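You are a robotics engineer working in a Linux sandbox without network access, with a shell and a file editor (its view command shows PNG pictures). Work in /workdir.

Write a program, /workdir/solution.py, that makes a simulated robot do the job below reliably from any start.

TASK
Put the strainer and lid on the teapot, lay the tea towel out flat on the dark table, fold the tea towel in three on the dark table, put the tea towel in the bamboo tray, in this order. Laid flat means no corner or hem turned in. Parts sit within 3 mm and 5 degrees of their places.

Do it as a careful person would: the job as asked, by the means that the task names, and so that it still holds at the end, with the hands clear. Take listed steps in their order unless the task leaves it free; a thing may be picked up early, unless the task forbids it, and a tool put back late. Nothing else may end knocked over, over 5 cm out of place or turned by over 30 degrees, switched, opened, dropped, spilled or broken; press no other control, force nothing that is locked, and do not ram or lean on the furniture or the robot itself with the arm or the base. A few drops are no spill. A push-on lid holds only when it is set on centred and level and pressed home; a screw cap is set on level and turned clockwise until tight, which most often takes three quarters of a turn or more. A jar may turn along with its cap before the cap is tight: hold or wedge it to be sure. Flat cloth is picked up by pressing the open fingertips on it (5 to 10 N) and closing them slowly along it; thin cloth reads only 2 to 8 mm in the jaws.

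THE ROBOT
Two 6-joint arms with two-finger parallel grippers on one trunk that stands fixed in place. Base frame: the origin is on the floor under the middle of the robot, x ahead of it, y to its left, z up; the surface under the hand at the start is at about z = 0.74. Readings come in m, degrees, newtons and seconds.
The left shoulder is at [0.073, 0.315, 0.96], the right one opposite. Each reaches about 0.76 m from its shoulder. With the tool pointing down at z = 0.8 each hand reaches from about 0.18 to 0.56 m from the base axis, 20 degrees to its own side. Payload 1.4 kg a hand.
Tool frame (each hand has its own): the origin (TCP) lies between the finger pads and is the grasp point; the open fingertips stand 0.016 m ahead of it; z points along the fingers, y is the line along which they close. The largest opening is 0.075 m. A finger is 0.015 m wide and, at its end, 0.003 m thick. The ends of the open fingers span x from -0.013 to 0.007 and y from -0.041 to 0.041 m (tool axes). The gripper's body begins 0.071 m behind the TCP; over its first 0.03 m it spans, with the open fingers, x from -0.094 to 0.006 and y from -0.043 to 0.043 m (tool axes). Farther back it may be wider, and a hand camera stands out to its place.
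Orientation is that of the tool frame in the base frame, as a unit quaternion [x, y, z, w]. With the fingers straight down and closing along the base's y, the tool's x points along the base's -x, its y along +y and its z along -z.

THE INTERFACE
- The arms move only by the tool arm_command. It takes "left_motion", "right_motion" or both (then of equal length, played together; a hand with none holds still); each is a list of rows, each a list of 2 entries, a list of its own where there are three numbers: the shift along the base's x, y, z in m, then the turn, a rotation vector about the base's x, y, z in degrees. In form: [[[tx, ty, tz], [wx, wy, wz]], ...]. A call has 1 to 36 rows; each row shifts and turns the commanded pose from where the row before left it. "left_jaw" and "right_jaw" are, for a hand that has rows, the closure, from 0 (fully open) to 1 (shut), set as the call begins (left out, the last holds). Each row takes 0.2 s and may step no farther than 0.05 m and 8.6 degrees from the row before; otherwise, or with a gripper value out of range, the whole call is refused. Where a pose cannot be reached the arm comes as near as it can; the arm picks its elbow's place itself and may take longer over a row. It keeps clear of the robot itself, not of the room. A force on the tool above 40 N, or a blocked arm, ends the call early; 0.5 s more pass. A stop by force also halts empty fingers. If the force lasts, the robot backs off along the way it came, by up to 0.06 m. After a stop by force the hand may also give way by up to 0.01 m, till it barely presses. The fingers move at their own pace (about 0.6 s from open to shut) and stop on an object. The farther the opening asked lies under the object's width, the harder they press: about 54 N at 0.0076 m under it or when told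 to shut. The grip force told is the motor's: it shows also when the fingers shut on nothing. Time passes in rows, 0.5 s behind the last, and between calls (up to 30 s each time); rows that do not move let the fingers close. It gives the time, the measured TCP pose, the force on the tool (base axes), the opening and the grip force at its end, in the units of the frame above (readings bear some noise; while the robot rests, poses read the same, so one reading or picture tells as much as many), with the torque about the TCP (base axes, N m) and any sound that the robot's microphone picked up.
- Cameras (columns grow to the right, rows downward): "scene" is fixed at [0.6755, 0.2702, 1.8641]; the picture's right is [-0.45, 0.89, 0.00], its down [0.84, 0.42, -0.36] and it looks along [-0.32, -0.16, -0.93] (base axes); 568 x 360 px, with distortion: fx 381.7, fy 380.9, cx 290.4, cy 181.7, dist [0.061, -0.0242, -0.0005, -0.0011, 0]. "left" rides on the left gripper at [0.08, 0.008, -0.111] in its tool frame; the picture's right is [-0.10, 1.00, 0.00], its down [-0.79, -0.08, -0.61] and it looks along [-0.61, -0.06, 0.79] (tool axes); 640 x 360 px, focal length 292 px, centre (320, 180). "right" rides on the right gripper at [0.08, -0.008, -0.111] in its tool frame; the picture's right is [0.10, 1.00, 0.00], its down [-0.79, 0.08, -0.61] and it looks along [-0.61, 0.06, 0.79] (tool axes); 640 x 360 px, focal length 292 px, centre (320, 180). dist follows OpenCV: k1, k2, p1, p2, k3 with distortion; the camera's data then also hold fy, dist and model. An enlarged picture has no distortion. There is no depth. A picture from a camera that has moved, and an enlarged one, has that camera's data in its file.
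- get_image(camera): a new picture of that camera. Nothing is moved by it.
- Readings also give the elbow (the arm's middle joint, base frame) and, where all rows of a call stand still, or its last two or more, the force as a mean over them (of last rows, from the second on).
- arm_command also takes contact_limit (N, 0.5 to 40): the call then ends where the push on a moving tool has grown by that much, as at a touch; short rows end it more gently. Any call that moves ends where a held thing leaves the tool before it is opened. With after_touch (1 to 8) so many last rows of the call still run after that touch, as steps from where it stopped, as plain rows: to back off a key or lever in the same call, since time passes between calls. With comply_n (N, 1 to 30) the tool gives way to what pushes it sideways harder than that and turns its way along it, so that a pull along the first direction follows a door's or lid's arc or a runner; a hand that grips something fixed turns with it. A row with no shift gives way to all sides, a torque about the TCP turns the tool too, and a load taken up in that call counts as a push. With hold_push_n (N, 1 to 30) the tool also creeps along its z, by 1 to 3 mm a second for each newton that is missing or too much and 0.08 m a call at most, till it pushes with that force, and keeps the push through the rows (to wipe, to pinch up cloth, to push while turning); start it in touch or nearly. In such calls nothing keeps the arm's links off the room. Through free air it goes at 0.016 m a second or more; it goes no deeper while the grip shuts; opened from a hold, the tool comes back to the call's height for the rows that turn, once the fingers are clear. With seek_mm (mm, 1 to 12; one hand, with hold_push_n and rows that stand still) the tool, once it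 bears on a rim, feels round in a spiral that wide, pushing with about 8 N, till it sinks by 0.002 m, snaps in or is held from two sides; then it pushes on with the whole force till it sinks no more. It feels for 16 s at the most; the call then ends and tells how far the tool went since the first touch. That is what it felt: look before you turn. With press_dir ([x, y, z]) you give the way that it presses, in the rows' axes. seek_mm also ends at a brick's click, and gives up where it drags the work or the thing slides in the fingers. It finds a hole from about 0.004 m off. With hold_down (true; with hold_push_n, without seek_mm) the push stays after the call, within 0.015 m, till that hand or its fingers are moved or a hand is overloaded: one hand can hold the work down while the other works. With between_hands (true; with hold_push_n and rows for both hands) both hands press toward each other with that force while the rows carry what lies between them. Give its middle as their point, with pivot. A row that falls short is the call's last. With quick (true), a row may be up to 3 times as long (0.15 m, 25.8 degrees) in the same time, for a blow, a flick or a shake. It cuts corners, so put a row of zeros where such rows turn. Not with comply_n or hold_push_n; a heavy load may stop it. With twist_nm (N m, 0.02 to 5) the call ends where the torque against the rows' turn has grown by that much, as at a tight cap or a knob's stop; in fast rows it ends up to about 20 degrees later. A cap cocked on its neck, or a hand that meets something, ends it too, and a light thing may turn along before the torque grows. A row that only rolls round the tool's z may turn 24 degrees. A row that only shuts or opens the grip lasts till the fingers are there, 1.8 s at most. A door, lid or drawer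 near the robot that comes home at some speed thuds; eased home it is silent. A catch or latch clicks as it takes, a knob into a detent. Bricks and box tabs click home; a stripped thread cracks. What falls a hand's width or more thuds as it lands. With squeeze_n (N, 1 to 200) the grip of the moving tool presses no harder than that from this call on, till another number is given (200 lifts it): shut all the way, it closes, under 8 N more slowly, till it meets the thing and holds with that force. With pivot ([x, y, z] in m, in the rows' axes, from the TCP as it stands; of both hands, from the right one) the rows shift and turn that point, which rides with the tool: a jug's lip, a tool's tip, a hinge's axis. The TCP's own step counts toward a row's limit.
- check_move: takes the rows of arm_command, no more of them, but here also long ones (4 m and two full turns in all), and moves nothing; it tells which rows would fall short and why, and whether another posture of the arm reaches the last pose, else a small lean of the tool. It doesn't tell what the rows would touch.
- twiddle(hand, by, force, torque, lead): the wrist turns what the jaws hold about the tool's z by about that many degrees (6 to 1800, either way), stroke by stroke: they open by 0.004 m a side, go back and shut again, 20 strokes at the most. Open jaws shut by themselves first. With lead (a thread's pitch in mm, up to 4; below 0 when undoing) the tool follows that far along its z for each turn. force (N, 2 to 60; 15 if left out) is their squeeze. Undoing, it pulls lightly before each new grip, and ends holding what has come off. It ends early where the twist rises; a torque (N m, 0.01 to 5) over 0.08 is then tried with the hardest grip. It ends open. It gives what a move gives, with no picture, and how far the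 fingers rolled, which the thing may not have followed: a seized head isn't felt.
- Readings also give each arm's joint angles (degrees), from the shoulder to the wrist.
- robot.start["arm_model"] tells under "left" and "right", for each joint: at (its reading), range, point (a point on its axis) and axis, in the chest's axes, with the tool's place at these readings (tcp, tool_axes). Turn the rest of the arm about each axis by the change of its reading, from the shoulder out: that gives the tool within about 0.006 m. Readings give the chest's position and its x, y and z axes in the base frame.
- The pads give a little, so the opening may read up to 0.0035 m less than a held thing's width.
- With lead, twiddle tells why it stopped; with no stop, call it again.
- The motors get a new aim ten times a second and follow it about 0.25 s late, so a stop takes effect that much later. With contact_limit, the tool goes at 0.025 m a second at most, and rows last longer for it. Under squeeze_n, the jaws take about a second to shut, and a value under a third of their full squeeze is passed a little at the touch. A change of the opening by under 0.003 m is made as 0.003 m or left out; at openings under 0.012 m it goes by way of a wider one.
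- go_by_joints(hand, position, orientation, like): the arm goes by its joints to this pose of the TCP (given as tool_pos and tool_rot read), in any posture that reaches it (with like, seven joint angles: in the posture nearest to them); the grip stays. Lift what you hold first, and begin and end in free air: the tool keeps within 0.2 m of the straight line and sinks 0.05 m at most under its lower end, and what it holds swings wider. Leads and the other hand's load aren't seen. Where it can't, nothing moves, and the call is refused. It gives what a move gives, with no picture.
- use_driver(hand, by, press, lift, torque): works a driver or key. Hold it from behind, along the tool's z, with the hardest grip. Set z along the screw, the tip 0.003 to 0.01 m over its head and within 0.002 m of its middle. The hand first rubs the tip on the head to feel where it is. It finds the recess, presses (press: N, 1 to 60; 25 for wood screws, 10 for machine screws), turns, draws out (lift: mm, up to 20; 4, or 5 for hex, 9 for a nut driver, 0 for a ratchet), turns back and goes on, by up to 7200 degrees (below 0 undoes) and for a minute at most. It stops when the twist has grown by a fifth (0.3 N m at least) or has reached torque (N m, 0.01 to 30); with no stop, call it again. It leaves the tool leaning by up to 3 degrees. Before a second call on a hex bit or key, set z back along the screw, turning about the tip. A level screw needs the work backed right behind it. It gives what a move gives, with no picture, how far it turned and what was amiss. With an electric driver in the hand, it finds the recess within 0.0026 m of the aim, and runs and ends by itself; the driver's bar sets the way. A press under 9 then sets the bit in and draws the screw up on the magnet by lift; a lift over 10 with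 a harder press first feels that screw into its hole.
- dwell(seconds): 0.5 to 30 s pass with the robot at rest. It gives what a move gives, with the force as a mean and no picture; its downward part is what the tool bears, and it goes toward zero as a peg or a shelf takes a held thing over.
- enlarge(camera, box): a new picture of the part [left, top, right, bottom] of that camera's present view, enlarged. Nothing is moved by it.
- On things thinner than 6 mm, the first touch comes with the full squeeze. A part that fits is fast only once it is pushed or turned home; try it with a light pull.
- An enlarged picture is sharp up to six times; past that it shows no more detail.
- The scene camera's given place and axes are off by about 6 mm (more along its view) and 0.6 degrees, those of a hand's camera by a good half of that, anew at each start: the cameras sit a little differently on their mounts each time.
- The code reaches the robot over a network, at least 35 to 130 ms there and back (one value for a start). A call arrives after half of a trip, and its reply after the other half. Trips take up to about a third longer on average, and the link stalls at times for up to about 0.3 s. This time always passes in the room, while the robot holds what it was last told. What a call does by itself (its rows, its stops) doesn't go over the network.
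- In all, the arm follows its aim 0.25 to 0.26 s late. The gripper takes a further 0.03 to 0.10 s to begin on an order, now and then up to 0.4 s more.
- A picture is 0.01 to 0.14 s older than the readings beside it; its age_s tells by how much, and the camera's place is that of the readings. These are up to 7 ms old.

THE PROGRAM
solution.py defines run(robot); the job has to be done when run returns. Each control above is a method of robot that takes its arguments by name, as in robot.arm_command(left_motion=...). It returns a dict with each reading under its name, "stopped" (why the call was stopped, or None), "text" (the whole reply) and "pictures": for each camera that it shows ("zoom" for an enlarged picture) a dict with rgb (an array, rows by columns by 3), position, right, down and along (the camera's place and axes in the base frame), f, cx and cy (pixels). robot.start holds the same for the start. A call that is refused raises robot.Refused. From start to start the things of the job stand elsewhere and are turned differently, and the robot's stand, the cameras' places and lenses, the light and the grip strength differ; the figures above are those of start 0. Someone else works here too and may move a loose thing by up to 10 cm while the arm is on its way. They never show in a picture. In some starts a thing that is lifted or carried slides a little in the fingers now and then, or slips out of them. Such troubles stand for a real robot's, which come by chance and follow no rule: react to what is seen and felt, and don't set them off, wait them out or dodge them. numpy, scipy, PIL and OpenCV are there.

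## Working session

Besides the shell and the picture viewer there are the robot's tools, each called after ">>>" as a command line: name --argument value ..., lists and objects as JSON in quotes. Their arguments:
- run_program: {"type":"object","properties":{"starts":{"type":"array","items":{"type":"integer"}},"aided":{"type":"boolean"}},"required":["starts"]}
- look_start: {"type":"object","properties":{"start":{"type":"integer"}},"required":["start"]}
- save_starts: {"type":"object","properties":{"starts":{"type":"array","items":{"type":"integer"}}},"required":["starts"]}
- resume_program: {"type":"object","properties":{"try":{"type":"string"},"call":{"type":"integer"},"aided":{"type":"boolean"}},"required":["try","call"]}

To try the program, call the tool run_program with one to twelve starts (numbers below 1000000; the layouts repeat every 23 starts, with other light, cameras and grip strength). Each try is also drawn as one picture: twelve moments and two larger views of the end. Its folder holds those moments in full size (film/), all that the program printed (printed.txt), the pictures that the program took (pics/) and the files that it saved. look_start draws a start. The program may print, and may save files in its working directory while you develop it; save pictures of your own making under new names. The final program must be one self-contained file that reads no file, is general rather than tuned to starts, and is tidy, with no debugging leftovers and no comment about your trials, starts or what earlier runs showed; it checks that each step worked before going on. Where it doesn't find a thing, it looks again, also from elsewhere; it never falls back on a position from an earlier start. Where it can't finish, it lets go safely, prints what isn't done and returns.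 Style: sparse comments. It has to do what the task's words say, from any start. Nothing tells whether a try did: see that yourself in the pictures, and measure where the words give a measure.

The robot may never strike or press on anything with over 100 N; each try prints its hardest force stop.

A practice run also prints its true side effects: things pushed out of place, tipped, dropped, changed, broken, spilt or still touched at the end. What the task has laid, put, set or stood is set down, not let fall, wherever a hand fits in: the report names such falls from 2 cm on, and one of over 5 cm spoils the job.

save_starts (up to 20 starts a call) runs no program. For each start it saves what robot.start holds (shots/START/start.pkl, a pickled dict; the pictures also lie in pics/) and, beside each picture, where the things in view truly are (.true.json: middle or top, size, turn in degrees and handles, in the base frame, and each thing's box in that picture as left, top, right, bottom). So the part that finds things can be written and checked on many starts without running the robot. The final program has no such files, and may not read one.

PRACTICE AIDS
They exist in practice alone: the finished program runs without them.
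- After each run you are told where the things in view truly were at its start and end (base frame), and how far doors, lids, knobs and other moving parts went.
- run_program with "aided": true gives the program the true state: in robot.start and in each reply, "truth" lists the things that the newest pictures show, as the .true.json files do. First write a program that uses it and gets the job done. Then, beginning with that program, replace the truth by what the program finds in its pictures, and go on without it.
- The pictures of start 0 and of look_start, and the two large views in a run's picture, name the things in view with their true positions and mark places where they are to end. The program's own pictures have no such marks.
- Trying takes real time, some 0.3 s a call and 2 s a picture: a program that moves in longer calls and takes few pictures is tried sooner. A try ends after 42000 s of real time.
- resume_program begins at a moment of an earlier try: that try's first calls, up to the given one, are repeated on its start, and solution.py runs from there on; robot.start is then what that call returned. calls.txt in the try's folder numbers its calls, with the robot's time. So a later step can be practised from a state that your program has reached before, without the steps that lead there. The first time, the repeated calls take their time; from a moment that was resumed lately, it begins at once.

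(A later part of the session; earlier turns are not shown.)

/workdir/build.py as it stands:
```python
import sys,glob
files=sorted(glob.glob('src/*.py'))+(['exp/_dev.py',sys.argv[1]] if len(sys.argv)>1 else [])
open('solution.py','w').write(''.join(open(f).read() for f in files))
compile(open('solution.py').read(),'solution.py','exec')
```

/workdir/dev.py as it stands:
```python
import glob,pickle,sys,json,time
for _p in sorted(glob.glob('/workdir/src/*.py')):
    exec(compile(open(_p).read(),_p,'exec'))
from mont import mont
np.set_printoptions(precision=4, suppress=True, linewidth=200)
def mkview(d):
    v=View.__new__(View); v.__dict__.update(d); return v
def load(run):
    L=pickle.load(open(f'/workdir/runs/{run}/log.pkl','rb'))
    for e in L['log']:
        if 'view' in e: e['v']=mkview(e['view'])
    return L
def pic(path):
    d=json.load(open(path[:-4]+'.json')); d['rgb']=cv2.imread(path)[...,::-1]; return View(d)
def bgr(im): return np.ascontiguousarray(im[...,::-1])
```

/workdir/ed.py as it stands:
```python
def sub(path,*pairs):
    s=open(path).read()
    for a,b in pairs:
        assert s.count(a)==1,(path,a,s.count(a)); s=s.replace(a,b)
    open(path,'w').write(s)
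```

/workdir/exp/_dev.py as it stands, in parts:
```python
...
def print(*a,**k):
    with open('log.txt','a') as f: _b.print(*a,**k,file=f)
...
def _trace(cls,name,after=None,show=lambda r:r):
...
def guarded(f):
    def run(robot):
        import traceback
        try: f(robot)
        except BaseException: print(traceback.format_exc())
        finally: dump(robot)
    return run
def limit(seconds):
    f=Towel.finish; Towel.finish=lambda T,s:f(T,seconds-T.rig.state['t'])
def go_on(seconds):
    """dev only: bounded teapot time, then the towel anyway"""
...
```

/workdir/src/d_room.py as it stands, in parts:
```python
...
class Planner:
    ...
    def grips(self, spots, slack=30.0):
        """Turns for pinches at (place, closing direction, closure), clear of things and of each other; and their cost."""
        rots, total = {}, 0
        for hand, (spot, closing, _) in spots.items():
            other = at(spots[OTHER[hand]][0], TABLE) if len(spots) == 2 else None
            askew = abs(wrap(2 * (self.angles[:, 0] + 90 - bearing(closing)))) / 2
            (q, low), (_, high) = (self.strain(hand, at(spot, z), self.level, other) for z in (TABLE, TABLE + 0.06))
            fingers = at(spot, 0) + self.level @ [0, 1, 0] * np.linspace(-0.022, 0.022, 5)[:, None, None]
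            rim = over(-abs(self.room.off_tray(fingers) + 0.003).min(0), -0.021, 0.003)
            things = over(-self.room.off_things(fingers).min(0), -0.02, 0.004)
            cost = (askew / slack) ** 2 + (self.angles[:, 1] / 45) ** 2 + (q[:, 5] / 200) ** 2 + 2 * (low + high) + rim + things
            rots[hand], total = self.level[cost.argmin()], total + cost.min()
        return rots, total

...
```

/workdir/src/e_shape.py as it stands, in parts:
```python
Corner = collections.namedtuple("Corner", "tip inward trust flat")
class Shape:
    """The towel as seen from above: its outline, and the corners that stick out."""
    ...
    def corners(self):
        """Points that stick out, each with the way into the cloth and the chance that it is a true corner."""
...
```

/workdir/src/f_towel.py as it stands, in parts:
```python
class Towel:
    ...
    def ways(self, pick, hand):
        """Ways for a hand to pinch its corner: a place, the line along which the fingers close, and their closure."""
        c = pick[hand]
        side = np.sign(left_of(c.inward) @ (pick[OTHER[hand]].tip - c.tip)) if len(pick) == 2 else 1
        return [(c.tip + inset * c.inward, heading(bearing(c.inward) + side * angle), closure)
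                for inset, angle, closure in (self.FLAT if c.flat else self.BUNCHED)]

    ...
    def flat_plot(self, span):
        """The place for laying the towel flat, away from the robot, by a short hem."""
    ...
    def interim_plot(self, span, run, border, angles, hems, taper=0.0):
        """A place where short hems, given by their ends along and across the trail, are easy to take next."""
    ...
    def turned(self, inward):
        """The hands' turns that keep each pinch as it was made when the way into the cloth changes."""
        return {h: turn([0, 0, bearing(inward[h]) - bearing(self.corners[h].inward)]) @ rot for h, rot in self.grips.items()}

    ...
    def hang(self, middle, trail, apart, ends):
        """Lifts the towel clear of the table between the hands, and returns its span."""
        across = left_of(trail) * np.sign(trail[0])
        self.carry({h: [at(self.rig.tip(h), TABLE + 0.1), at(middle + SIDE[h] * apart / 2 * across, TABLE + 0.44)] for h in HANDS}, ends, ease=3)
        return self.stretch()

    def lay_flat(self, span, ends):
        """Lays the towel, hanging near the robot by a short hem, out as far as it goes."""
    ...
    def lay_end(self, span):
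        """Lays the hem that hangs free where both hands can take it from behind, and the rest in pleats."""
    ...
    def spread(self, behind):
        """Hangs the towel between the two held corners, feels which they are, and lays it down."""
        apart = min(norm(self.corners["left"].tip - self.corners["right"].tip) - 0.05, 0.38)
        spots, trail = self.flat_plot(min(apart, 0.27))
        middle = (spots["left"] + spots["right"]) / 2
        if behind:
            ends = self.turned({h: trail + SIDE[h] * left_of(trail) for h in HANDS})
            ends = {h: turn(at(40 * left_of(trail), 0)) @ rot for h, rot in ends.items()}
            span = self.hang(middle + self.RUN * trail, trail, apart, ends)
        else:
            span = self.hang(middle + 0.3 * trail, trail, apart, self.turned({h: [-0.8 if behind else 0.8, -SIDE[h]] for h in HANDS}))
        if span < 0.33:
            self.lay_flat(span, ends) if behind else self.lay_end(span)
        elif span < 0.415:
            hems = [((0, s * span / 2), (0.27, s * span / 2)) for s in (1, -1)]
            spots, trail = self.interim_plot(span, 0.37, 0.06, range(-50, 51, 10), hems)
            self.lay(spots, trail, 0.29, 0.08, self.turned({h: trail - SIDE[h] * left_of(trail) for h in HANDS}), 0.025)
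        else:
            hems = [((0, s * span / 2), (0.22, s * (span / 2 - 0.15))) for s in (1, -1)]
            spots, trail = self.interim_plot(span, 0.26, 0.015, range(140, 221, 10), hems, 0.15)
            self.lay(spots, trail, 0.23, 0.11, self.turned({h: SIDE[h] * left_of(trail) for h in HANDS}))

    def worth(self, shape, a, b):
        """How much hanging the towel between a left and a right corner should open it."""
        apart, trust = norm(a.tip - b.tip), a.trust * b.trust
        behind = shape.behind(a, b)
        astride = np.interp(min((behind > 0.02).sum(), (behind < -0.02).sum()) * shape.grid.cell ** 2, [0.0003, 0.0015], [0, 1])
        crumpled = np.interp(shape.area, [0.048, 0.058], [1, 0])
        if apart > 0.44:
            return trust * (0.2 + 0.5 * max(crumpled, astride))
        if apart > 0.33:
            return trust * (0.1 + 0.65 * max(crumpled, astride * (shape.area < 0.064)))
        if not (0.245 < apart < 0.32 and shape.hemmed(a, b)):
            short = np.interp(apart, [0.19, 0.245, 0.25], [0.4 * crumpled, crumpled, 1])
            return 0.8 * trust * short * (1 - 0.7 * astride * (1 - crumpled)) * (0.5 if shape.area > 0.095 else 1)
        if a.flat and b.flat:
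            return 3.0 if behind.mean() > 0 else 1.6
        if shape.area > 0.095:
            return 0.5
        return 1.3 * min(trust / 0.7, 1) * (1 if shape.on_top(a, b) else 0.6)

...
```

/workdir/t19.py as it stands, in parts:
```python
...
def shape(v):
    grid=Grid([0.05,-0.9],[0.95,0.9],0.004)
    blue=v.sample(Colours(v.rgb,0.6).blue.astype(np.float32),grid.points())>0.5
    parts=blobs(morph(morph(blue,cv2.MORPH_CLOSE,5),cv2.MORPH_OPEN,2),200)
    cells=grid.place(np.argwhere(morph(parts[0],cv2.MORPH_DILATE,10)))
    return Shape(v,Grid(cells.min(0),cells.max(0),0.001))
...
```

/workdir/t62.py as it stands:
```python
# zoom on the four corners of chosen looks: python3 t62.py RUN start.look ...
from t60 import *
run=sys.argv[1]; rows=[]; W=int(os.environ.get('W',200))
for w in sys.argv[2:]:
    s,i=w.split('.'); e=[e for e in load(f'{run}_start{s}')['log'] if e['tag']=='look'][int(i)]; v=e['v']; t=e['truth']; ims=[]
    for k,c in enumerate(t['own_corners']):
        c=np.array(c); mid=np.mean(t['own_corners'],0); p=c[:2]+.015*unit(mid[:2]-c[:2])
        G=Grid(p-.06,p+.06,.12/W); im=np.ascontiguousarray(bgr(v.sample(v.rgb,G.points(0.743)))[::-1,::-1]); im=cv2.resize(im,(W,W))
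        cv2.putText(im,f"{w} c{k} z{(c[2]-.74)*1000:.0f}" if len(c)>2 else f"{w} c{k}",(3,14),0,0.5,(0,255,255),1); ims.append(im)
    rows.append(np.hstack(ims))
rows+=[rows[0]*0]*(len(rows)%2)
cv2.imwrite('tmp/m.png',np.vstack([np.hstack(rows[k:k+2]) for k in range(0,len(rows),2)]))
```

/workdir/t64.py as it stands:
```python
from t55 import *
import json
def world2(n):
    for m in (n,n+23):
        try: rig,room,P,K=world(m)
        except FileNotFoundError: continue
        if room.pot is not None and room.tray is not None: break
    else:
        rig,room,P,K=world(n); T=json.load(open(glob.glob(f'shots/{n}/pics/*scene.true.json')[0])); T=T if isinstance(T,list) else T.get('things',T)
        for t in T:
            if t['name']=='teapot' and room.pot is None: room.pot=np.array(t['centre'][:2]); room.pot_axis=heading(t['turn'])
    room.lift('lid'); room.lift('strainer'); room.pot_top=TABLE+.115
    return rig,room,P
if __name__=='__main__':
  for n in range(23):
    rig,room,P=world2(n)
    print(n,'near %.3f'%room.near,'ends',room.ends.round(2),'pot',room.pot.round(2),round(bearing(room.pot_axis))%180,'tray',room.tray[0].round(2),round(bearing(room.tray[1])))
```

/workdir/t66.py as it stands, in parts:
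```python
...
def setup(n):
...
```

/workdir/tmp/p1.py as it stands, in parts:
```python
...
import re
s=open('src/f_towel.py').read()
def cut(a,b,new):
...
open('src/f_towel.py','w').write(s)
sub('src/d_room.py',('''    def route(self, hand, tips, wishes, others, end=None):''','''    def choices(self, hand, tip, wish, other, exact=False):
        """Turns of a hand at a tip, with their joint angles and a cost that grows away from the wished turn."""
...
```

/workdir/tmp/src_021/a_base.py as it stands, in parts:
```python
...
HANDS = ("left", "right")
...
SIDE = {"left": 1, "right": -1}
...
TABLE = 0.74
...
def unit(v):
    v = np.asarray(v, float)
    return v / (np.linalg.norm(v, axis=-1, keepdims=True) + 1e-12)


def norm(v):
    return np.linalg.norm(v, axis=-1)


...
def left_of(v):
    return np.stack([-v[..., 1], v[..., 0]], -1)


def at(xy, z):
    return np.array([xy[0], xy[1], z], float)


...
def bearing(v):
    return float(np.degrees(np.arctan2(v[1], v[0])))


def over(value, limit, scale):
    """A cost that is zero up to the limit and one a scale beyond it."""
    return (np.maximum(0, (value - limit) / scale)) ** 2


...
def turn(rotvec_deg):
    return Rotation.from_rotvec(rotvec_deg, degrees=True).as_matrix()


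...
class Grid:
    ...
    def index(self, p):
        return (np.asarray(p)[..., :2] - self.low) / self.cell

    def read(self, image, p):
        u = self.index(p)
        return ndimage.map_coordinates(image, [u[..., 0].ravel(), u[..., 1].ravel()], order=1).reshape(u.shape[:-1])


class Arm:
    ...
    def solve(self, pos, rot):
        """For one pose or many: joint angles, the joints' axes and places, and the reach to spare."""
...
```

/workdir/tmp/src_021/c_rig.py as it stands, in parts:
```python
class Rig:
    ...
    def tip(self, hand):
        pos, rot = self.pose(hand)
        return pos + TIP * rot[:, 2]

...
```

```bash
cd /workdir && cat > t68.py <<'E'
from t66 import *
rig,room,P,T,W=setup(20)
spots,trail=T.interim_plot(.276,0.21,0.025,range(-40,41,8),[((0.21,0.145),(0.21,-0.145))])
pick={h:Corner(spots[h]+.21*trail,unit(-trail-SIDE[h]*left_of(trail)),1,True) for h in HANDS}
print(pick['left'].tip,bearing(pick['left'].inward),room.pot,room.pot_axis)
for k in range(3):
    rots,c=P.grips({h:T.ways(pick,h)[k] for h in HANDS}); R=rots['left']; print(k,round(c,1),P.angles[np.argmin([norm((x-R).ravel()) for x in P.level])],rig.arms['left'].solve(at(pick['left'].tip,.756),R)[0].round(), 'wanted closing',round(bearing(T.ways(pick,'left')[k][1])))
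print(rig.arms['left'].range)
E
python3 t68.py
```

```text
[ 0.4617 -0.0885] -111.0 [0.3932 0.0332] [-0.9173  0.3982]
0 3.6 [-160  -36] [ 58.  73.  55.  44. 125. 105.] wanted closing -21
1 1.6 [-160  -36] [ 58.  73.  55.  44. 125. 105.] wanted closing -46
2 0.9 [-165  -24] [ 54.  69.  57.  46. 112. 112.] wanted closing -66
[[-148.  173.]
 [ -88.  118.]
 [-180.  175.]
 [ -88.   88.]
 [   2.  178.]
 [-118.  118.]]
```

```bash
cd /workdir && python3 - <<'E'
from ed import sub
sub('src/d_room.py',("            cost = (askew / slack) ** 2 + (self.angles[:, 1] / 45) ** 2 + (q[:, 5] / 200) ** 2 + 2 * (low + high) + rim + things\n",
"            roll = (q[:, 5] / 200) ** 2 + over(abs(q[:, 5]), 90, 12)\n            cost = (askew / slack) ** 2 + (self.angles[:, 1] / 45) ** 2 + roll + 2 * (low + high) + rim + things\n"))
E
python3 t66.py 20 21 3 8
```

```text
20 S 6.0 [ 0.3  -0.07] 0 [0.238 9.742 0.031] n46 | grip 2.6 ang50 lean38 ang90 lean0 | A 3.3 [ 0.71 -0.01] 8 [0.304 8.801 0.021] n37 cpu6
    hung [ 0.61 -0.08] z[ 0.8 -0.6  0.2] [ 0.9  0.2 -0.4] in[-0.1 -0.1  1. ] [0.3 0.7 0.7]
    hung [ 0.28 -0.07] z[ 0.5 -0.7 -0.5] [ 0.7 -0.  -0.7] in[-0.9 -0.3  0.4] [-0.6  0.5 -0.6]
    low [ 0.71 -0.01] z[ 0.8 -0.3 -0.4] [ 0.8 -0.1 -0.6] in[-0.6 -0.7  0.4] [-0.5  0.5 -0.7]
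21 S 4.9 [ 0.32 -0.03] 0 [0.238 8.464 0.039] n47 | grip 2.1 ang55 lean30 ang90 lean0 | A 2.0 [0.73 0.  ] 4 [0.295 7.101 0.012] n39 cpu4
    hung [ 0.63 -0.04] z[ 0.9 -0.4  0.2] [ 0.9  0.3 -0.4] in[-0.1 -0.4  0.9] [0.3 0.6 0.7]
    hung [ 0.29 -0.03] z[ 0.7 -0.5 -0.6] [ 0.7 -0.1 -0.7] in[-0.9 -0.5  0. ] [-0.5  0.6 -0.6]
    low [0.73 0.  ] z[ 0.8 -0.3 -0.4] [ 0.8  0.  -0.6] in[-0.7 -0.7  0. ] [-0.5  0.7 -0.6]
3 S 0.7 [ 0.27 -0.03] 8 [0.239 8.323 0.026] n46 | grip 0.7 ang83 lean0 ang88 lean0 | A 1.2 [0.72 0.05] 4 [0.32  9.683 0.021] n37 cpu4
    hung [0.58 0.  ] z[ 0.9 -0.4 -0. ] [ 0.9  0.4 -0.4] in[ 0.1 -0.4  0.9] [0.2 0.7 0.7]
    hung [0.28 0.02] z[ 0.6 -0.4 -0.7] [ 0.7  0.3 -0.7] in[-0.7 -0.7 -0.2] [-0.7  0.6 -0.4]
    low [0.72 0.05] z[ 0.8 -0.1 -0.6] [ 0.7  0.1 -0.7] in[-0.4 -0.8 -0.4] [-0.5  0.7 -0.5]
8 S 1.1 [0.32 0.08] 0 [0.238 8.14  0.04 ] n47 | grip 1.0 ang70 lean20 ang90 lean0 | A 1.3 [0.73 0.09] -0 [0.289 8.963 0.03 ] n40 cpu3
    hung [0.63 0.07] z[ 0.9 -0.4 -0. ] [ 0.9  0.3 -0.4] in[ 0.  -0.4  0.9] [0.3 0.6 0.7]
    hung [0.29 0.09] z[ 0.6 -0.3 -0.7] [ 0.6  0.3 -0.7] in[-0.8 -0.6  0. ] [-0.7  0.6 -0.4]
    low [0.73 0.09] z[ 0.8  0.1 -0.6] [ 0.7  0.1 -0.7] in[-0.6 -0.8 -0.3] [-0.5  0.8 -0.4]
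```

```bash
cd /workdir && cat > exp/e18.py <<'E'
limit(390); go_on(200)
_trace(Towel,'lay_end')
_faults=Shape.faults
def _lenient(s):
    f=_faults(s)
    if f and _RIG and _RIG[0].state['t']>285 and _sys._getframe(1).f_code.co_name=='finish': print('LENIENT'); return []
    return f
import sys as _sys
Shape.faults=_lenient
run=guarded(_run)
E
python3 build.py exp/e18.py && timeout 500 python3 t34.py 3 2>&1 | grep -v "find \|SHUT" | cut -c1-170 | tail -62
```

```text
   stretch -> 0.452 t 154.59999999999977
   lay -> None t 161.99999999999974
LOOK 010_start9 11 0.115 [0.409 0.302] 2 False False cpu 12
   choose -> {'l': (array([0.26, 0.14]), 0.8, False), 'r': (array([ 0.26, -0.14]), 0.8, False)} t 166.79999999999973
   stretch -> 0.442 t 182.1999999999996
   lay -> None t 189.39999999999955
LOOK 011_start9 17 0.124 [0.422 0.303] 1 False False cpu 15
   choose -> {'l': (array([0.25, 0.17]), 1.0, True), 'r': (array([ 0.66, -0.13]), 1.0, True)} t 194.19999999999953
   stretch -> 0.452 t 208.19999999999948
   lay -> None t 215.59999999999945
LOOK 011_start9 24 0.122 [0.428 0.305] 1 False False cpu 17
   choose -> {'l': (array([0.27, 0.17]), 0.8, True), 'r': (array([ 0.24, -0.13]), 0.8, False)} t 220.39999999999944
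   !! right 1 [ 0.434 -0.33   1.191] [ 0.53  0.47 -0.7 ] margin -0.7
   stretch -> 0.424 t 240.1999999999993
   lay -> None t 247.59999999999928
LOOK 015_start9 1 0.11 [0.414 0.334] None False False cpu 20
   choose -> {'r': (array([ 0.53, -0.15]), 1.0, True)} t 251.9999999999993
   !! right 13 [ 0.524 -0.14   0.876] [ 0. -0. -1.] margin 1.0
   lay -> None t 269.79999999999944
   trail_out -> None t 269.79999999999944
LOOK 015_start9 9 0.046 [0.314 0.22 ] None False False cpu 21
   choose -> {'l': (array([0.52, 0.02]), 1.0, True), 'r': (array([ 0.29, -0.14]), 0.33, False)} t 271.79999999999944
   !! right 1 [ 0.29  -0.297  1.191] [ 0.61  0.42 -0.67] margin -1.1
   !! right 1 [ 0.291 -0.315  1.191] [ 0.61  0.42 -0.67] margin -4.7
   !! right 1 [ 0.293 -0.333  1.191] [ 0.61  0.42 -0.67] margin -8.4
   !! right 1 [ 0.294 -0.351  1.191] [ 0.61  0.42 -0.67] margin -12.2
   stretch -> 0.448 t 293.5999999999997
   !! right 11 [ 0.334 -0.534  1.016] [ 0.03 -0.18 -0.98] margin -6.2
   lay -> None t 301.39999999999975
LOOK 015_start9 15 0.021 [0.206 0.135] None False False cpu 23
   choose -> {'r': (array([ 0.57, -0.43]), 0.42, False)} t 306.39999999999975
   !! right 11 [ 0.549 -0.429  0.876] [ 0.17 -0.02 -0.98] margin 1.4
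   lay -> None t 324.59999999999997
   trail_out -> None t 324.59999999999997
LOOK 016_start9 6 0.031 [0.312 0.104] None False False cpu 24
   choose -> {'r': (array([ 0.41, -0.14]), 0.15, False)} t 326.59999999999997
   lay -> None t 343.8000000000002
   trail_out -> None t 343.8000000000002
LOOK 016_start9 13 0.043 [0.334 0.183] None False False cpu 24
   choose -> {'r': (array([ 0.31, -0.39]), 0.71, True)} t 345.8000000000002
   lay -> None t 363.8000000000004
   trail_out -> None t 363.8000000000004
Traceback (most recent call last):
  File "solution.py", line 1992, in run
    try: f(robot)
         ~^^^^^^^
  File "solution.py", line 1869, in run
    towel.finish(1800)
    ~~~~~~~~~~~~^^^^^^
  File "solution.py", line 1997, in <lambda>
    f=Towel.finish; Towel.finish=lambda T,s:f(T,seconds-T.rig.state['t'])
                                            ~^^^^^^^^^^^^^^^^^^^^^^^^^^^^
  File "solution.py", line 1832, in finish
    shape = self.find()
  File "solution.py", line 1417, in find
    if shape := self.look():
                ~~~~~~~~~^^
  File "/workdir/t34.py", line 38, in look
    r,i=seq.pop(0); v=load(r)['log'][i]['v']; t=time.time(); s=g['Shape'](v,Grid([.15,-.65],[.85,.35],.001)); fl=s.faults()
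        ~~~~~~~^^^
IndexError: pop from empty list
```

```bash
cd /workdir && python3 - <<'E'
from ed import sub
s=open('src/f_towel.py').read()
i=s.index("        spots, trail = self.flat_plot(min(apart, 0.27))"); j=s.index("        elif span < 0.415:")
s=s[:i]+'''        spots, trail = self.flat_plot(min(apart, 0.27))
        ends = self.turned({h: (trail if behind else -trail) + SIDE[h] * left_of(trail) for h in HANDS})
        ends = {h: turn(at(40 * behind * left_of(trail), 0)) @ rot for h, rot in ends.items()}
        along = self.RUN if behind and all(c.flat for c in self.corners.values()) else 0.33
        span = self.hang((spots["left"] + spots["right"]) / 2 + along * trail, trail, apart, ends)
        if span < 0.33 and behind:
            self.lay_flat(span, ends)
        elif span < 0.33:
            self.lay_end(span)
'''+s[j:]
open('src/f_towel.py','w').write(s)
sub('src/f_towel.py',("return trust * (0.2 + 0.5 * max(crumpled, astride))","return trust * (0.2 + 0.5 * max(crumpled, astride * (shape.area < 0.09)))"),
("[at(self.rig.tip(h), TABLE + 0.1), at(middle + SIDE[h] * apart / 2 * across, TABLE + 0.44)] for h in HANDS}, ends, ease=3)",
"[at(self.rig.tip(h), TABLE + 0.1)] + [at(middle + SIDE[h] * apart / 2 * across, TABLE + z) for z in (0.36, 0.44)]\n                    for h in HANDS}, ends, ease=3)"))
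E
cat t41.py; python3 t66.py 0 15 | cut -c1-200; python3 build.py exp/e18.py && timeout 500 python3 t34.py 3 x 2>&1 | grep -v "find \|SHUT" | cut -c1-170 | tail -22
```

```text
# re-run Towel.choose on logged looks: python3 t41.py RUN starts -> sheet
from sheet import *
from multiprocessing import Pool
def one(s):
    L=load(f'{sys.argv[1]}_start{s}'); start=dict(L['start']); start['pictures']={}
    class R: pass
    r=R(); r.start=start; rig=Rig(r); ims=[]
    for i,e in list(enumerate(e for e in L['log'] if e['tag']=='look'))[slice(*[int(x) if x else None for x in os.environ.get('R',':').split(':')])]:
        room=Room(); room.__dict__.update(e['room']); T=Towel(rig,room,Planner(rig,room)); v=e['v']
        c=v.point(np.array(v.rgb.shape[1::-1])/2,TABLE)[:2]; sh=Shape(v,Grid(c-.33,c+.33,.001))
        e['pick']={h:tuple(k) for h,k in T.choose(sh).items()}; im=crop(e,W); fl=sh.faults()
        cv2.putText(im,f"{s}.{i} {sh.area:.3f} {fl and len(fl)}",(3,12),0,0.42,(0,255,255),1); ims.append(im)
    return [np.hstack((ims[i:i+C]+[0*ims[0]]*C)[:C]) for i in range(0,len(ims),C)]
W=int(os.environ.get('W',150)); C=int(os.environ.get('C',12))
if __name__=='__main__': cv2.imwrite('tmp/m.png',np.vstack(sum(Pool(2).map(one,sys.argv[2:]),[])))
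0 S 0.4 [0.27 0.14] 0 [0.238 8.398 0.04 ] n47 | grip 0.2 ang90 lean0 ang90 lean0 | A 1.1 [0.72 0.17] -0 [0.308 7.539 0.043] n38 cpu7
    hung [0.58 0.13] z[ 0.9 -0.4 -0.2] [ 0.9  0.4 -0.4] in[ 0.1 -0.5  0.8] [0.3 0.6 0.8]
    hung [0.28 0.17] z[ 0.6 -0.2 -0.8] [ 0.6  0.3 -0.7] in[-0.7 -0.5 -0.5] [-0.7  0.6 -0.4]
    low [0.72 0.17] z[ 0.7  0.1 -0.7] [ 0.7  0.1 -0.7] in[-0.5 -0.6 -0.6] [-0.5  0.8 -0.4]
15 S 0.4 [0.29 0.14] 0 [0.238 8.182 0.05 ] n49 | grip 0.2 ang90 lean0 ang90 lean0 | A 8.4 [ 0.71 -0.04] 4 [0.307 0.198 0.017] n44 cpu8
    hung [0.6  0.13] z[ 0.9 -0.3 -0.2] [ 0.8  0.5 -0.3] in[ 0.3 -0.3  0.9] [0.3 0.5 0.8]
    hung [ 0.27 -0.07] z[ 0.5 -0.4 -0.8] [ 0.7  0.  -0.7] in[-0.7 -0.7 -0.2] [-0.7 -0.3 -0.6]
    low [ 0.71 -0.04] z[ 0.9 -0.2 -0.4] [ 0.7 -0.1 -0.7] in[-0.5 -0.3 -0.8] [-0.5  0.6 -0.6]
   fold -> None t 34.40000000000001
LOOK 016_start9 6 0.031 [0.312 0.104] None True False cpu 3
    VARIANT stow 0
[pinched] t=53.60000000000003  | r: [ 0.35  -0.125  0.718] F=[ 1.  0. -0.] w=8.0
[hung] t=59.000000000000036  | r: [ 0.628 -0.455  1.06 ] F=[ 1.  0. -0.] w=8.0
[low] t=62.80000000000004  | r: [ 0.288 -0.455  0.752] F=[ 1.  0. -0.] w=8.0
    VARIANT smooth 0
   stow -> None t 64.80000000000004
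LOOK 016_start9 13 0.043 [0.334 0.183] None True True cpu 3
   survey -> None t 66.60000000000004
     {'lid': array([0.2928, 0.0997, 0.775 ])} [0.5164 0.1448]
   locate MISHAP t 66.60000000000004
   !! left 4 [0.171 0.642 0.986] [-0. -0. -1.] margin 1.4
   !! right 4 [ 0.171 -0.642  0.986] [-0. -0. -1.] margin 1.4
   survey -> None t 68.00000000000003
     {'lid': array([0.2928, 0.0997, 0.775 ])} [0.5164 0.1448]
   locate MISHAP t 68.00000000000003
   survey -> None t 70.40000000000002
     {'lid': array([0.2928, 0.0997, 0.775 ])} [0.5164 0.1448]
   locate MISHAP t 70.40000000000002
   still_closed -> False t 70.40000000000002
Done: the teapot is closed and the folded tea towel lies in the tray.
```

```bash
cd /workdir && W=170 C=10 python3 t41.py 021 277 280 288 291 293 296
```

```text
(no output)
```

View /workdir/tmp/m.png

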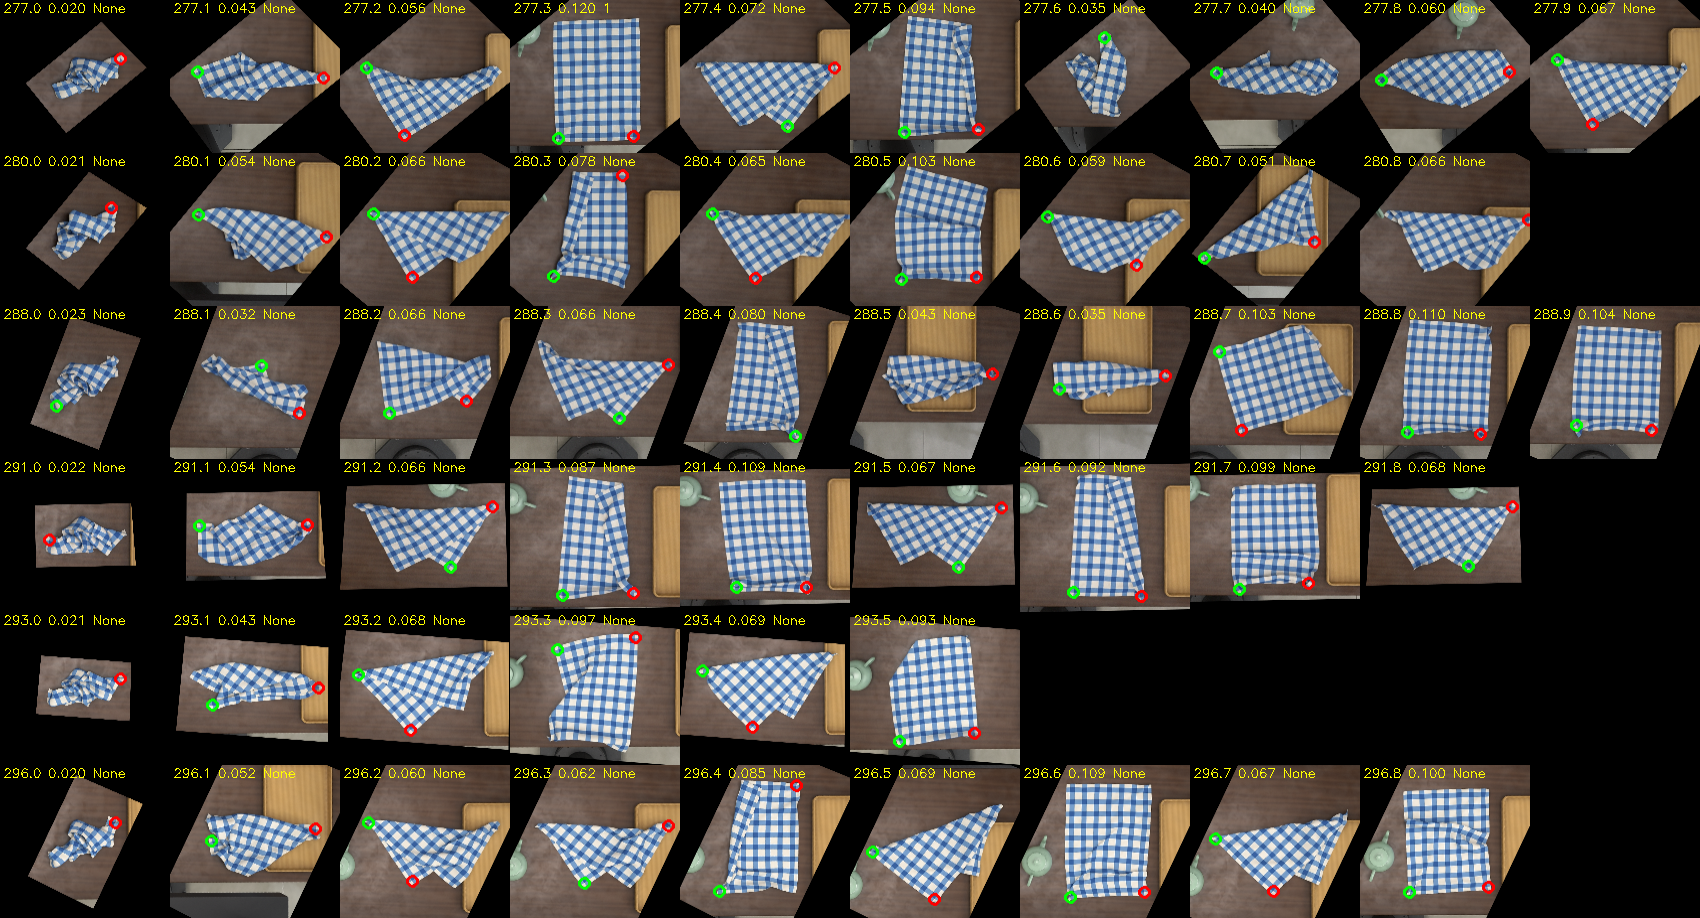

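```bash
cd /workdir && sed -i 's/(1 if shape.on_top(a, b) else 0.6)/(1.2 if shape.on_top(a, b) else 0.6)/' src/f_towel.py && python3 build.py exp/e18.py && cp -r src tmp/src_022
```

```text
(no output)
```

>>> run_program --starts '[299,301,303,306,307,309,311,312,313,318,319,320]' --aided true

```text
start 299: the program ran to its end; ended at 399 s after 253 calls; force stops 0; side effects: none; picture: runs/022_start299/film.png
truly, at the start (base frame, m): teapot middle [0.397, 0.52, 0.778], turned 62.0 degrees; tea strainer middle [0.283, 0.29, 0.77], turned -4.0 degrees; teapot lid middle [0.353, 0.19, 0.757], turned -62.0 degrees; tea towel middle [0.385, -0.03, 0.76], its own corners [[0.403, 0.072, 0.741], [0.347, 0.009, 0.741], [0.399, -0.177, 0.741], [0.389, -0.053, 0.796]], 18% lying open; dark table top [0.485, 0.05, 0.74], turned -90.0 degrees; towel tray top [0.41, -0.31, 0.746], turned -90.0 degrees; bamboo tray middle [0.41, -0.31, 0.751], turned -90.0 degrees
truly, at the end (base frame, m): teapot middle [0.397, 0.52, 0.778], turned 62.0 degrees; tea strainer middle [0.397, 0.52, 0.796], turned 31.0 degrees; teapot lid middle [0.398, 0.52, 0.836], turned -12.0 degrees; tea towel middle [0.392, -0.301, 0.754], its own corners [[0.539, -0.35, 0.751], [0.282, -0.351, 0.747], [0.24, -0.263, 0.768], [0.499, -0.213, 0.753]], 30% lying open; dark table top [0.485, 0.05, 0.74], turned -90.0 degrees; towel tray top [0.41, -0.31, 0.746], turned -90.0 degrees; bamboo tray middle [0.41, -0.31, 0.751], turned -90.0 degrees

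start 301: the program ran to its end; ended at 316 s after 221 calls; force stops 1, the hardest at 64 N; side effects: none; picture: runs/022_start301/film.png
truly, at the start (base frame, m): teapot middle [0.479, 0.326, 0.778], turned -41.0 degrees; tea strainer middle [0.296, 0.349, 0.77], turned 75.0 degrees; teapot lid middle [0.348, 0.034, 0.757], turned -171.0 degrees; tea towel middle [0.514, -0.111, 0.76], its own corners [[0.525, 0.004, 0.741], [0.471, -0.075, 0.741], [0.538, -0.246, 0.743], [0.532, -0.143, 0.782]], 21% lying open; dark table top [0.535, -0.05, 0.74], turned -90.0 degrees; towel tray top [0.46, -0.41, 0.746], turned -90.0 degrees; bamboo tray middle [0.46, -0.41, 0.751], turned -90.0 degrees
truly, at the end (base frame, m): teapot middle [0.479, 0.326, 0.778], turned -41.0 degrees; tea strainer middle [0.479, 0.326, 0.796], turned 70.0 degrees; teapot lid middle [0.479, 0.325, 0.836], turned -121.0 degrees; tea towel middle [0.451, -0.409, 0.752], its own corners [[0.586, -0.359, 0.771], [0.334, -0.347, 0.75], [0.321, -0.462, 0.752], [0.616, -0.446, 0.747]], 33% lying open; dark table top [0.535, -0.05, 0.74], turned -90.0 degrees; towel tray top [0.46, -0.41, 0.746], turned -90.0 degrees; bamboo tray middle [0.46, -0.41, 0.751], turned -90.0 degrees

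start 303: the program ran to its end; ended at 412 s after 251 calls; force stops 0; side effects: none; picture: runs/022_start303/film.png
truly, at the start (base frame, m): teapot middle [0.627, 0.152, 0.778], turned -147.0 degrees; tea strainer middle [0.264, 0.209, 0.77], turned -7.0 degrees; teapot lid middle [0.258, 0.448, 0.757], turned 89.0 degrees; tea towel middle [0.482, -0.056, 0.765], its own corners [[0.423, 0.041, 0.741], [0.407, -0.034, 0.741], [0.576, -0.152, 0.741], [0.44, -0.115, 0.756]], 18% lying open; dark table top [0.485, 0.0, 0.74], turned -90.0 degrees; towel tray top [0.41, -0.36, 0.746], turned -90.0 degrees; bamboo tray middle [0.41, -0.36, 0.751], turned -90.0 degrees
truly, at the end (base frame, m): teapot middle [0.627, 0.152, 0.778], turned -147.0 degrees; tea strainer middle [0.626, 0.151, 0.796], turned 84.0 degrees; teapot lid middle [0.627, 0.151, 0.836], turned -46.0 degrees; tea towel middle [0.342, -0.09, 0.75], its own corners [[0.291, 0.107, 0.741], [0.228, -0.034, 0.741], [0.34, -0.345, 0.747], [0.358, -0.123, 0.741]], 39% lying open; dark table top [0.485, 0.0, 0.74], turned -90.0 degrees; towel tray top [0.404, -0.361, 0.746], turned -90.0 degrees; bamboo tray middle [0.404, -0.361, 0.751], turned -90.0 degrees

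start 306: the program ran to its end; ended at 400 s after 247 calls; force stops 0; side effects: none; picture: runs/022_start306/film.png
truly, at the start (base frame, m): teapot middle [0.58, 0.322, 0.778], turned -98.0 degrees; tea strainer middle [0.404, 0.474, 0.77], turned 50.0 degrees; teapot lid middle [0.349, 0.188, 0.757], turned 42.0 degrees; tea towel middle [0.478, -0.124, 0.762], its own corners [[0.418, -0.014, 0.741], [0.454, -0.118, 0.741], [0.582, -0.204, 0.741], [0.447, -0.163, 0.783]], 20% lying open; dark table top [0.585, -0.05, 0.74], turned -90.0 degrees; towel tray top [0.51, -0.41, 0.746], turned -90.0 degrees; bamboo tray middle [0.51, -0.41, 0.751], turned -90.0 degrees
truly, at the end (base frame, m): teapot middle [0.58, 0.322, 0.778], turned -98.0 degrees; teapot lid middle [0.58, 0.321, 0.836], turned 67.0 degrees; tea towel middle [0.509, -0.372, 0.76], its own corners [[0.566, -0.364, 0.747], [0.375, -0.362, 0.747], [0.416, -0.367, 0.747], [0.665, -0.368, 0.747]], 21% lying open; dark table top [0.585, -0.05, 0.74], turned -90.0 degrees; towel tray top [0.51, -0.41, 0.746], turned -90.0 degrees; bamboo tray middle [0.51, -0.41, 0.751], turned -90.0 degrees

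start 307: the program ran to its end; ended at 405 s after 241 calls; force stops 0; side effects: none; picture: runs/022_start307/film.png
truly, at the start (base frame, m): teapot middle [0.55, 0.224, 0.778], turned -118.0 degrees; tea strainer middle [0.384, 0.435, 0.77], turned -103.0 degrees; teapot lid middle [0.408, 0.158, 0.757], turned -26.0 degrees; tea towel middle [0.519, -0.047, 0.759], its own corners [[0.516, 0.071, 0.741], [0.477, -0.016, 0.741], [0.574, -0.187, 0.741], [0.536, -0.057, 0.785]], 19% lying open; dark table top [0.585, 0.0, 0.74], turned -90.0 degrees; towel tray top [0.51, -0.36, 0.746], turned -90.0 degrees
truly, at the end (base frame, m): teapot middle [0.55, 0.224, 0.778], turned -118.0 degrees; tea strainer middle [0.548, 0.222, 0.796], turned -138.0 degrees; teapot lid middle [0.549, 0.223, 0.836], turned -16.0 degrees; tea towel middle [0.516, -0.18, 0.748], its own corners [[0.518, 0.069, 0.744], [0.385, -0.107, 0.741], [0.625, -0.408, 0.75], [0.379, -0.296, 0.747]], 56% lying open; dark table top [0.585, 0.0, 0.74], turned -90.0 degrees; towel tray top [0.508, -0.36, 0.746], turned -90.0 degrees; bamboo tray middle [0.508, -0.36, 0.751], turned -90.0 degrees

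start 309: the program ran to its end; ended at 400 s after 261 calls; force stops 4, the hardest at 51 N; side effects: none; picture: runs/022_start309/film.png
truly, at the start (base frame, m): teapot middle [0.448, 0.303, 0.778], turned 40.0 degrees; tea strainer middle [0.249, 0.283, 0.77], turned -81.0 degrees; teapot lid middle [0.475, 0.137, 0.757], turned -64.0 degrees; tea towel middle [0.411, -0.105, 0.76], its own corners [[0.378, 0.016, 0.741], [0.353, -0.075, 0.741], [0.481, -0.228, 0.741], [0.377, -0.157, 0.77]], 19% lying open; dark table top [0.485, -0.1, 0.74], turned -90.0 degrees; towel tray top [0.41, -0.46, 0.746], turned -90.0 degrees; bamboo tray middle [0.41, -0.46, 0.751], turned -90.0 degrees
truly, at the end (base frame, m): teapot middle [0.448, 0.303, 0.778], turned 40.0 degrees; tea strainer middle [0.449, 0.303, 0.796], turned -45.0 degrees; teapot lid middle [0.449, 0.304, 0.836], turned -12.0 degrees; tea towel middle [0.343, -0.232, 0.756], its own corners [[0.309, -0.115, 0.754], [0.364, -0.183, 0.741], [0.382, -0.338, 0.754], [0.35, -0.176, 0.741]], 27% lying open; dark table top [0.485, -0.1, 0.74], turned -90.0 degrees; towel tray top [0.41, -0.462, 0.746], turned -90.0 degrees; bamboo tray middle [0.41, -0.462, 0.751], turned -90.0 degrees

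start 311: the program ran to its end; ended at 396 s after 188 calls; force stops 0; side effects: tea strainer on the floor; picture: runs/022_start311/film.png
truly, at the start (base frame, m): teapot middle [0.49, 0.407, 0.778], turned 12.0 degrees; tea strainer middle [0.342, 0.326, 0.77], turned -11.0 degrees; teapot lid middle [0.372, 0.233, 0.757], turned -165.0 degrees; tea towel middle [0.615, 0.039, 0.761], its own corners [[0.574, 0.143, 0.741], [0.556, 0.051, 0.741], [0.708, -0.053, 0.743], [0.584, -0.029, 0.764]], 19% lying open; dark table top [0.585, 0.05, 0.74], turned -90.0 degrees; towel tray top [0.51, -0.31, 0.746], turned -90.0 degrees; bamboo tray middle [0.51, -0.31, 0.751], turned -90.0 degrees
truly, at the end (base frame, m): teapot middle [0.49, 0.407, 0.778], turned 12.0 degrees; tea towel middle [0.557, -0.01, 0.741], its own corners [[0.371, -0.181, 0.745], [0.336, 0.111, 0.752], [0.746, 0.16, 0.741], [0.773, -0.132, 0.741]], 98% lying open; dark table top [0.585, 0.05, 0.74], turned -90.0 degrees; bamboo tray middle [0.51, -0.31, 0.751], turned -90.0 degrees

start 312: the program ran to its end; ended at 412 s after 260 calls; force stops 0; side effects: none; picture: runs/022_start312/film.png
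truly, at the start (base frame, m): teapot middle [0.596, 0.303, 0.778], turned 60.0 degrees; tea strainer middle [0.336, 0.488, 0.77], turned -88.0 degrees; teapot lid middle [0.402, 0.309, 0.757], turned -52.0 degrees; tea towel middle [0.55, -0.004, 0.762], its own corners [[0.488, 0.102, 0.741], [0.487, 0.009, 0.741], [0.645, -0.101, 0.741], [0.515, -0.05, 0.754]], 19% lying open; dark table top [0.535, 0.05, 0.74], turned -90.0 degrees; towel tray top [0.46, -0.31, 0.746], turned -90.0 degrees; bamboo tray middle [0.46, -0.31, 0.751], turned -90.0 degrees
truly, at the end (base frame, m): teapot middle [0.596, 0.303, 0.778], turned 60.0 degrees; teapot lid middle [0.596, 0.303, 0.836], turned -52.0 degrees; tea towel middle [0.503, -0.096, 0.748], its own corners [[0.623, -0.313, 0.75], [0.368, -0.207, 0.754], [0.527, 0.163, 0.741], [0.364, -0.023, 0.741]], 55% lying open; dark table top [0.535, 0.05, 0.74], turned -90.0 degrees; towel tray top [0.461, -0.31, 0.746], turned -90.0 degrees; bamboo tray middle [0.461, -0.31, 0.751], turned -90.0 degrees

start 313: the program ran to its end; ended at 423 s after 247 calls; force stops 0; side effects: none; picture: runs/022_start313/film.png
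truly, at the start (base frame, m): teapot middle [0.555, 0.221, 0.778], turned -72.0 degrees; tea strainer middle [0.245, 0.259, 0.77], turned -109.0 degrees; teapot lid middle [0.337, 0.241, 0.757], turned -179.0 degrees; tea towel middle [0.46, -0.1, 0.762], its own corners [[0.409, 0.012, 0.741], [0.386, -0.07, 0.741], [0.541, -0.212, 0.741], [0.446, -0.167, 0.754]], 19% lying open; dark table top [0.535, -0.05, 0.74], turned -90.0 degrees; towel tray top [0.46, -0.41, 0.746], turned -90.0 degrees; bamboo tray middle [0.46, -0.41, 0.751], turned -90.0 degrees
truly, at the end (base frame, m): teapot middle [0.555, 0.221, 0.778], turned -72.0 degrees; tea strainer middle [0.555, 0.219, 0.796], turned -14.0 degrees; teapot lid middle [0.556, 0.219, 0.836], turned -179.0 degrees; tea towel middle [0.43, -0.238, 0.752], its own corners [[0.265, -0.047, 0.741], [0.378, -0.244, 0.741], [0.669, -0.321, 0.772], [0.396, -0.415, 0.764]], 50% lying open; dark table top [0.535, -0.05, 0.74], turned -90.0 degrees; towel tray top [0.46, -0.41, 0.746], turned -90.0 degrees; bamboo tray middle [0.46, -0.41, 0.751], turned -90.0 degrees

start 318: the program ran to its end; ended at 407 s after 257 calls; force stops 0; side effects: none; picture: runs/022_start318/film.png
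truly, at the start (base frame, m): teapot middle [0.418, 0.429, 0.778], turned 109.0 degrees; tea strainer middle [0.273, 0.386, 0.77], turned -90.0 degrees; teapot lid middle [0.207, 0.267, 0.757], turned -14.0 degrees; tea towel middle [0.484, 0.036, 0.76], its own corners [[0.416, 0.13, 0.741], [0.422, 0.039, 0.741], [0.595, -0.034, 0.741], [0.469, -0.028, 0.758]], 18% lying open; dark table top [0.485, 0.0, 0.74], turned -90.0 degrees; towel tray top [0.41, -0.36, 0.746], turned -90.0 degrees; bamboo tray middle [0.41, -0.36, 0.751], turned -90.0 degrees
truly, at the end (base frame, m): teapot middle [0.418, 0.429, 0.778], turned 109.0 degrees; teapot lid middle [0.419, 0.429, 0.836], turned 12.0 degrees; tea towel middle [0.4, -0.352, 0.761], its own corners [[0.249, -0.316, 0.747], [0.5, -0.303, 0.761], [0.546, -0.42, 0.747], [0.295, -0.411, 0.747]], 25% lying open; dark table top [0.485, 0.0, 0.74], turned -90.0 degrees; towel tray top [0.41, -0.36, 0.746], turned -90.0 degrees; bamboo tray middle [0.41, -0.36, 0.751], turned -90.0 degrees

start 319: the program ran to its end; ended at 415 s after 258 calls; force stops 0; side effects: none; picture: runs/022_start319/film.png
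truly, at the start (base frame, m): teapot middle [0.388, 0.026, 0.778], turned 160.0 degrees; tea strainer middle [0.521, 0.212, 0.77], turned -148.0 degrees; teapot lid middle [0.302, 0.284, 0.757], turned -72.0 degrees; tea towel middle [0.383, -0.236, 0.763], its own corners [[0.35, -0.123, 0.741], [0.316, -0.198, 0.741], [0.47, -0.331, 0.741], [0.35, -0.278, 0.768]], 18% lying open; dark table top [0.485, -0.15, 0.74], turned -90.0 degrees; towel tray top [0.41, -0.51, 0.746], turned -90.0 degrees; bamboo tray middle [0.41, -0.51, 0.751], turned -90.0 degrees
truly, at the end (base frame, m): teapot middle [0.388, 0.026, 0.778], turned 160.0 degrees; tea strainer middle [0.387, 0.027, 0.796], turned -173.0 degrees; teapot lid middle [0.388, 0.027, 0.836], turned -137.0 degrees; tea towel middle [0.372, -0.33, 0.753], its own corners [[0.372, -0.393, 0.757], [0.346, -0.574, 0.756], [0.32, -0.252, 0.742], [0.411, -0.096, 0.741]], 47% lying open; dark table top [0.485, -0.15, 0.74], turned -90.0 degrees; towel tray top [0.419, -0.509, 0.746], turned -90.0 degrees; bamboo tray middle [0.419, -0.509, 0.751], turned -90.0 degrees

start 320: the program ran to its end; ended at 411 s after 262 calls; force stops 0; side effects: none; picture: runs/022_start320/film.png
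truly, at the start (base frame, m): teapot middle [0.468, 0.095, 0.778], turned -16.0 degrees; tea strainer middle [0.414, 0.454, 0.77], turned 95.0 degrees; teapot lid middle [0.401, 0.255, 0.757], turned 0.0 degrees; tea towel middle [0.509, -0.153, 0.761], its own corners [[0.428, -0.064, 0.741], [0.457, -0.166, 0.741], [0.625, -0.223, 0.741], [0.499, -0.21, 0.789]], 21% lying open; dark table top [0.585, -0.1, 0.74], turned -90.0 degrees; towel tray top [0.51, -0.46, 0.746], turned -90.0 degrees; bamboo tray middle [0.51, -0.46, 0.751], turned -90.0 degrees
truly, at the end (base frame, m): teapot middle [0.468, 0.095, 0.778], turned -16.0 degrees; tea strainer middle [0.47, 0.094, 0.796], turned 47.0 degrees; teapot lid middle [0.47, 0.094, 0.836], turned -20.0 degrees; tea towel middle [0.443, -0.327, 0.758], its own corners [[0.407, -0.228, 0.764], [0.433, -0.466, 0.747], [0.461, -0.272, 0.741], [0.399, -0.267, 0.743]], 26% lying open; dark table top [0.585, -0.1, 0.74], turned -90.0 degrees; towel tray top [0.51, -0.46, 0.746], turned -90.0 degrees; bamboo tray middle [0.51, -0.46, 0.751], turned -90.0 degrees
```

```bash
cd /workdir && W=170 C=11 python3 sheet.py 022 299 301 303 306 307 309
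```

```text
(no output)
```

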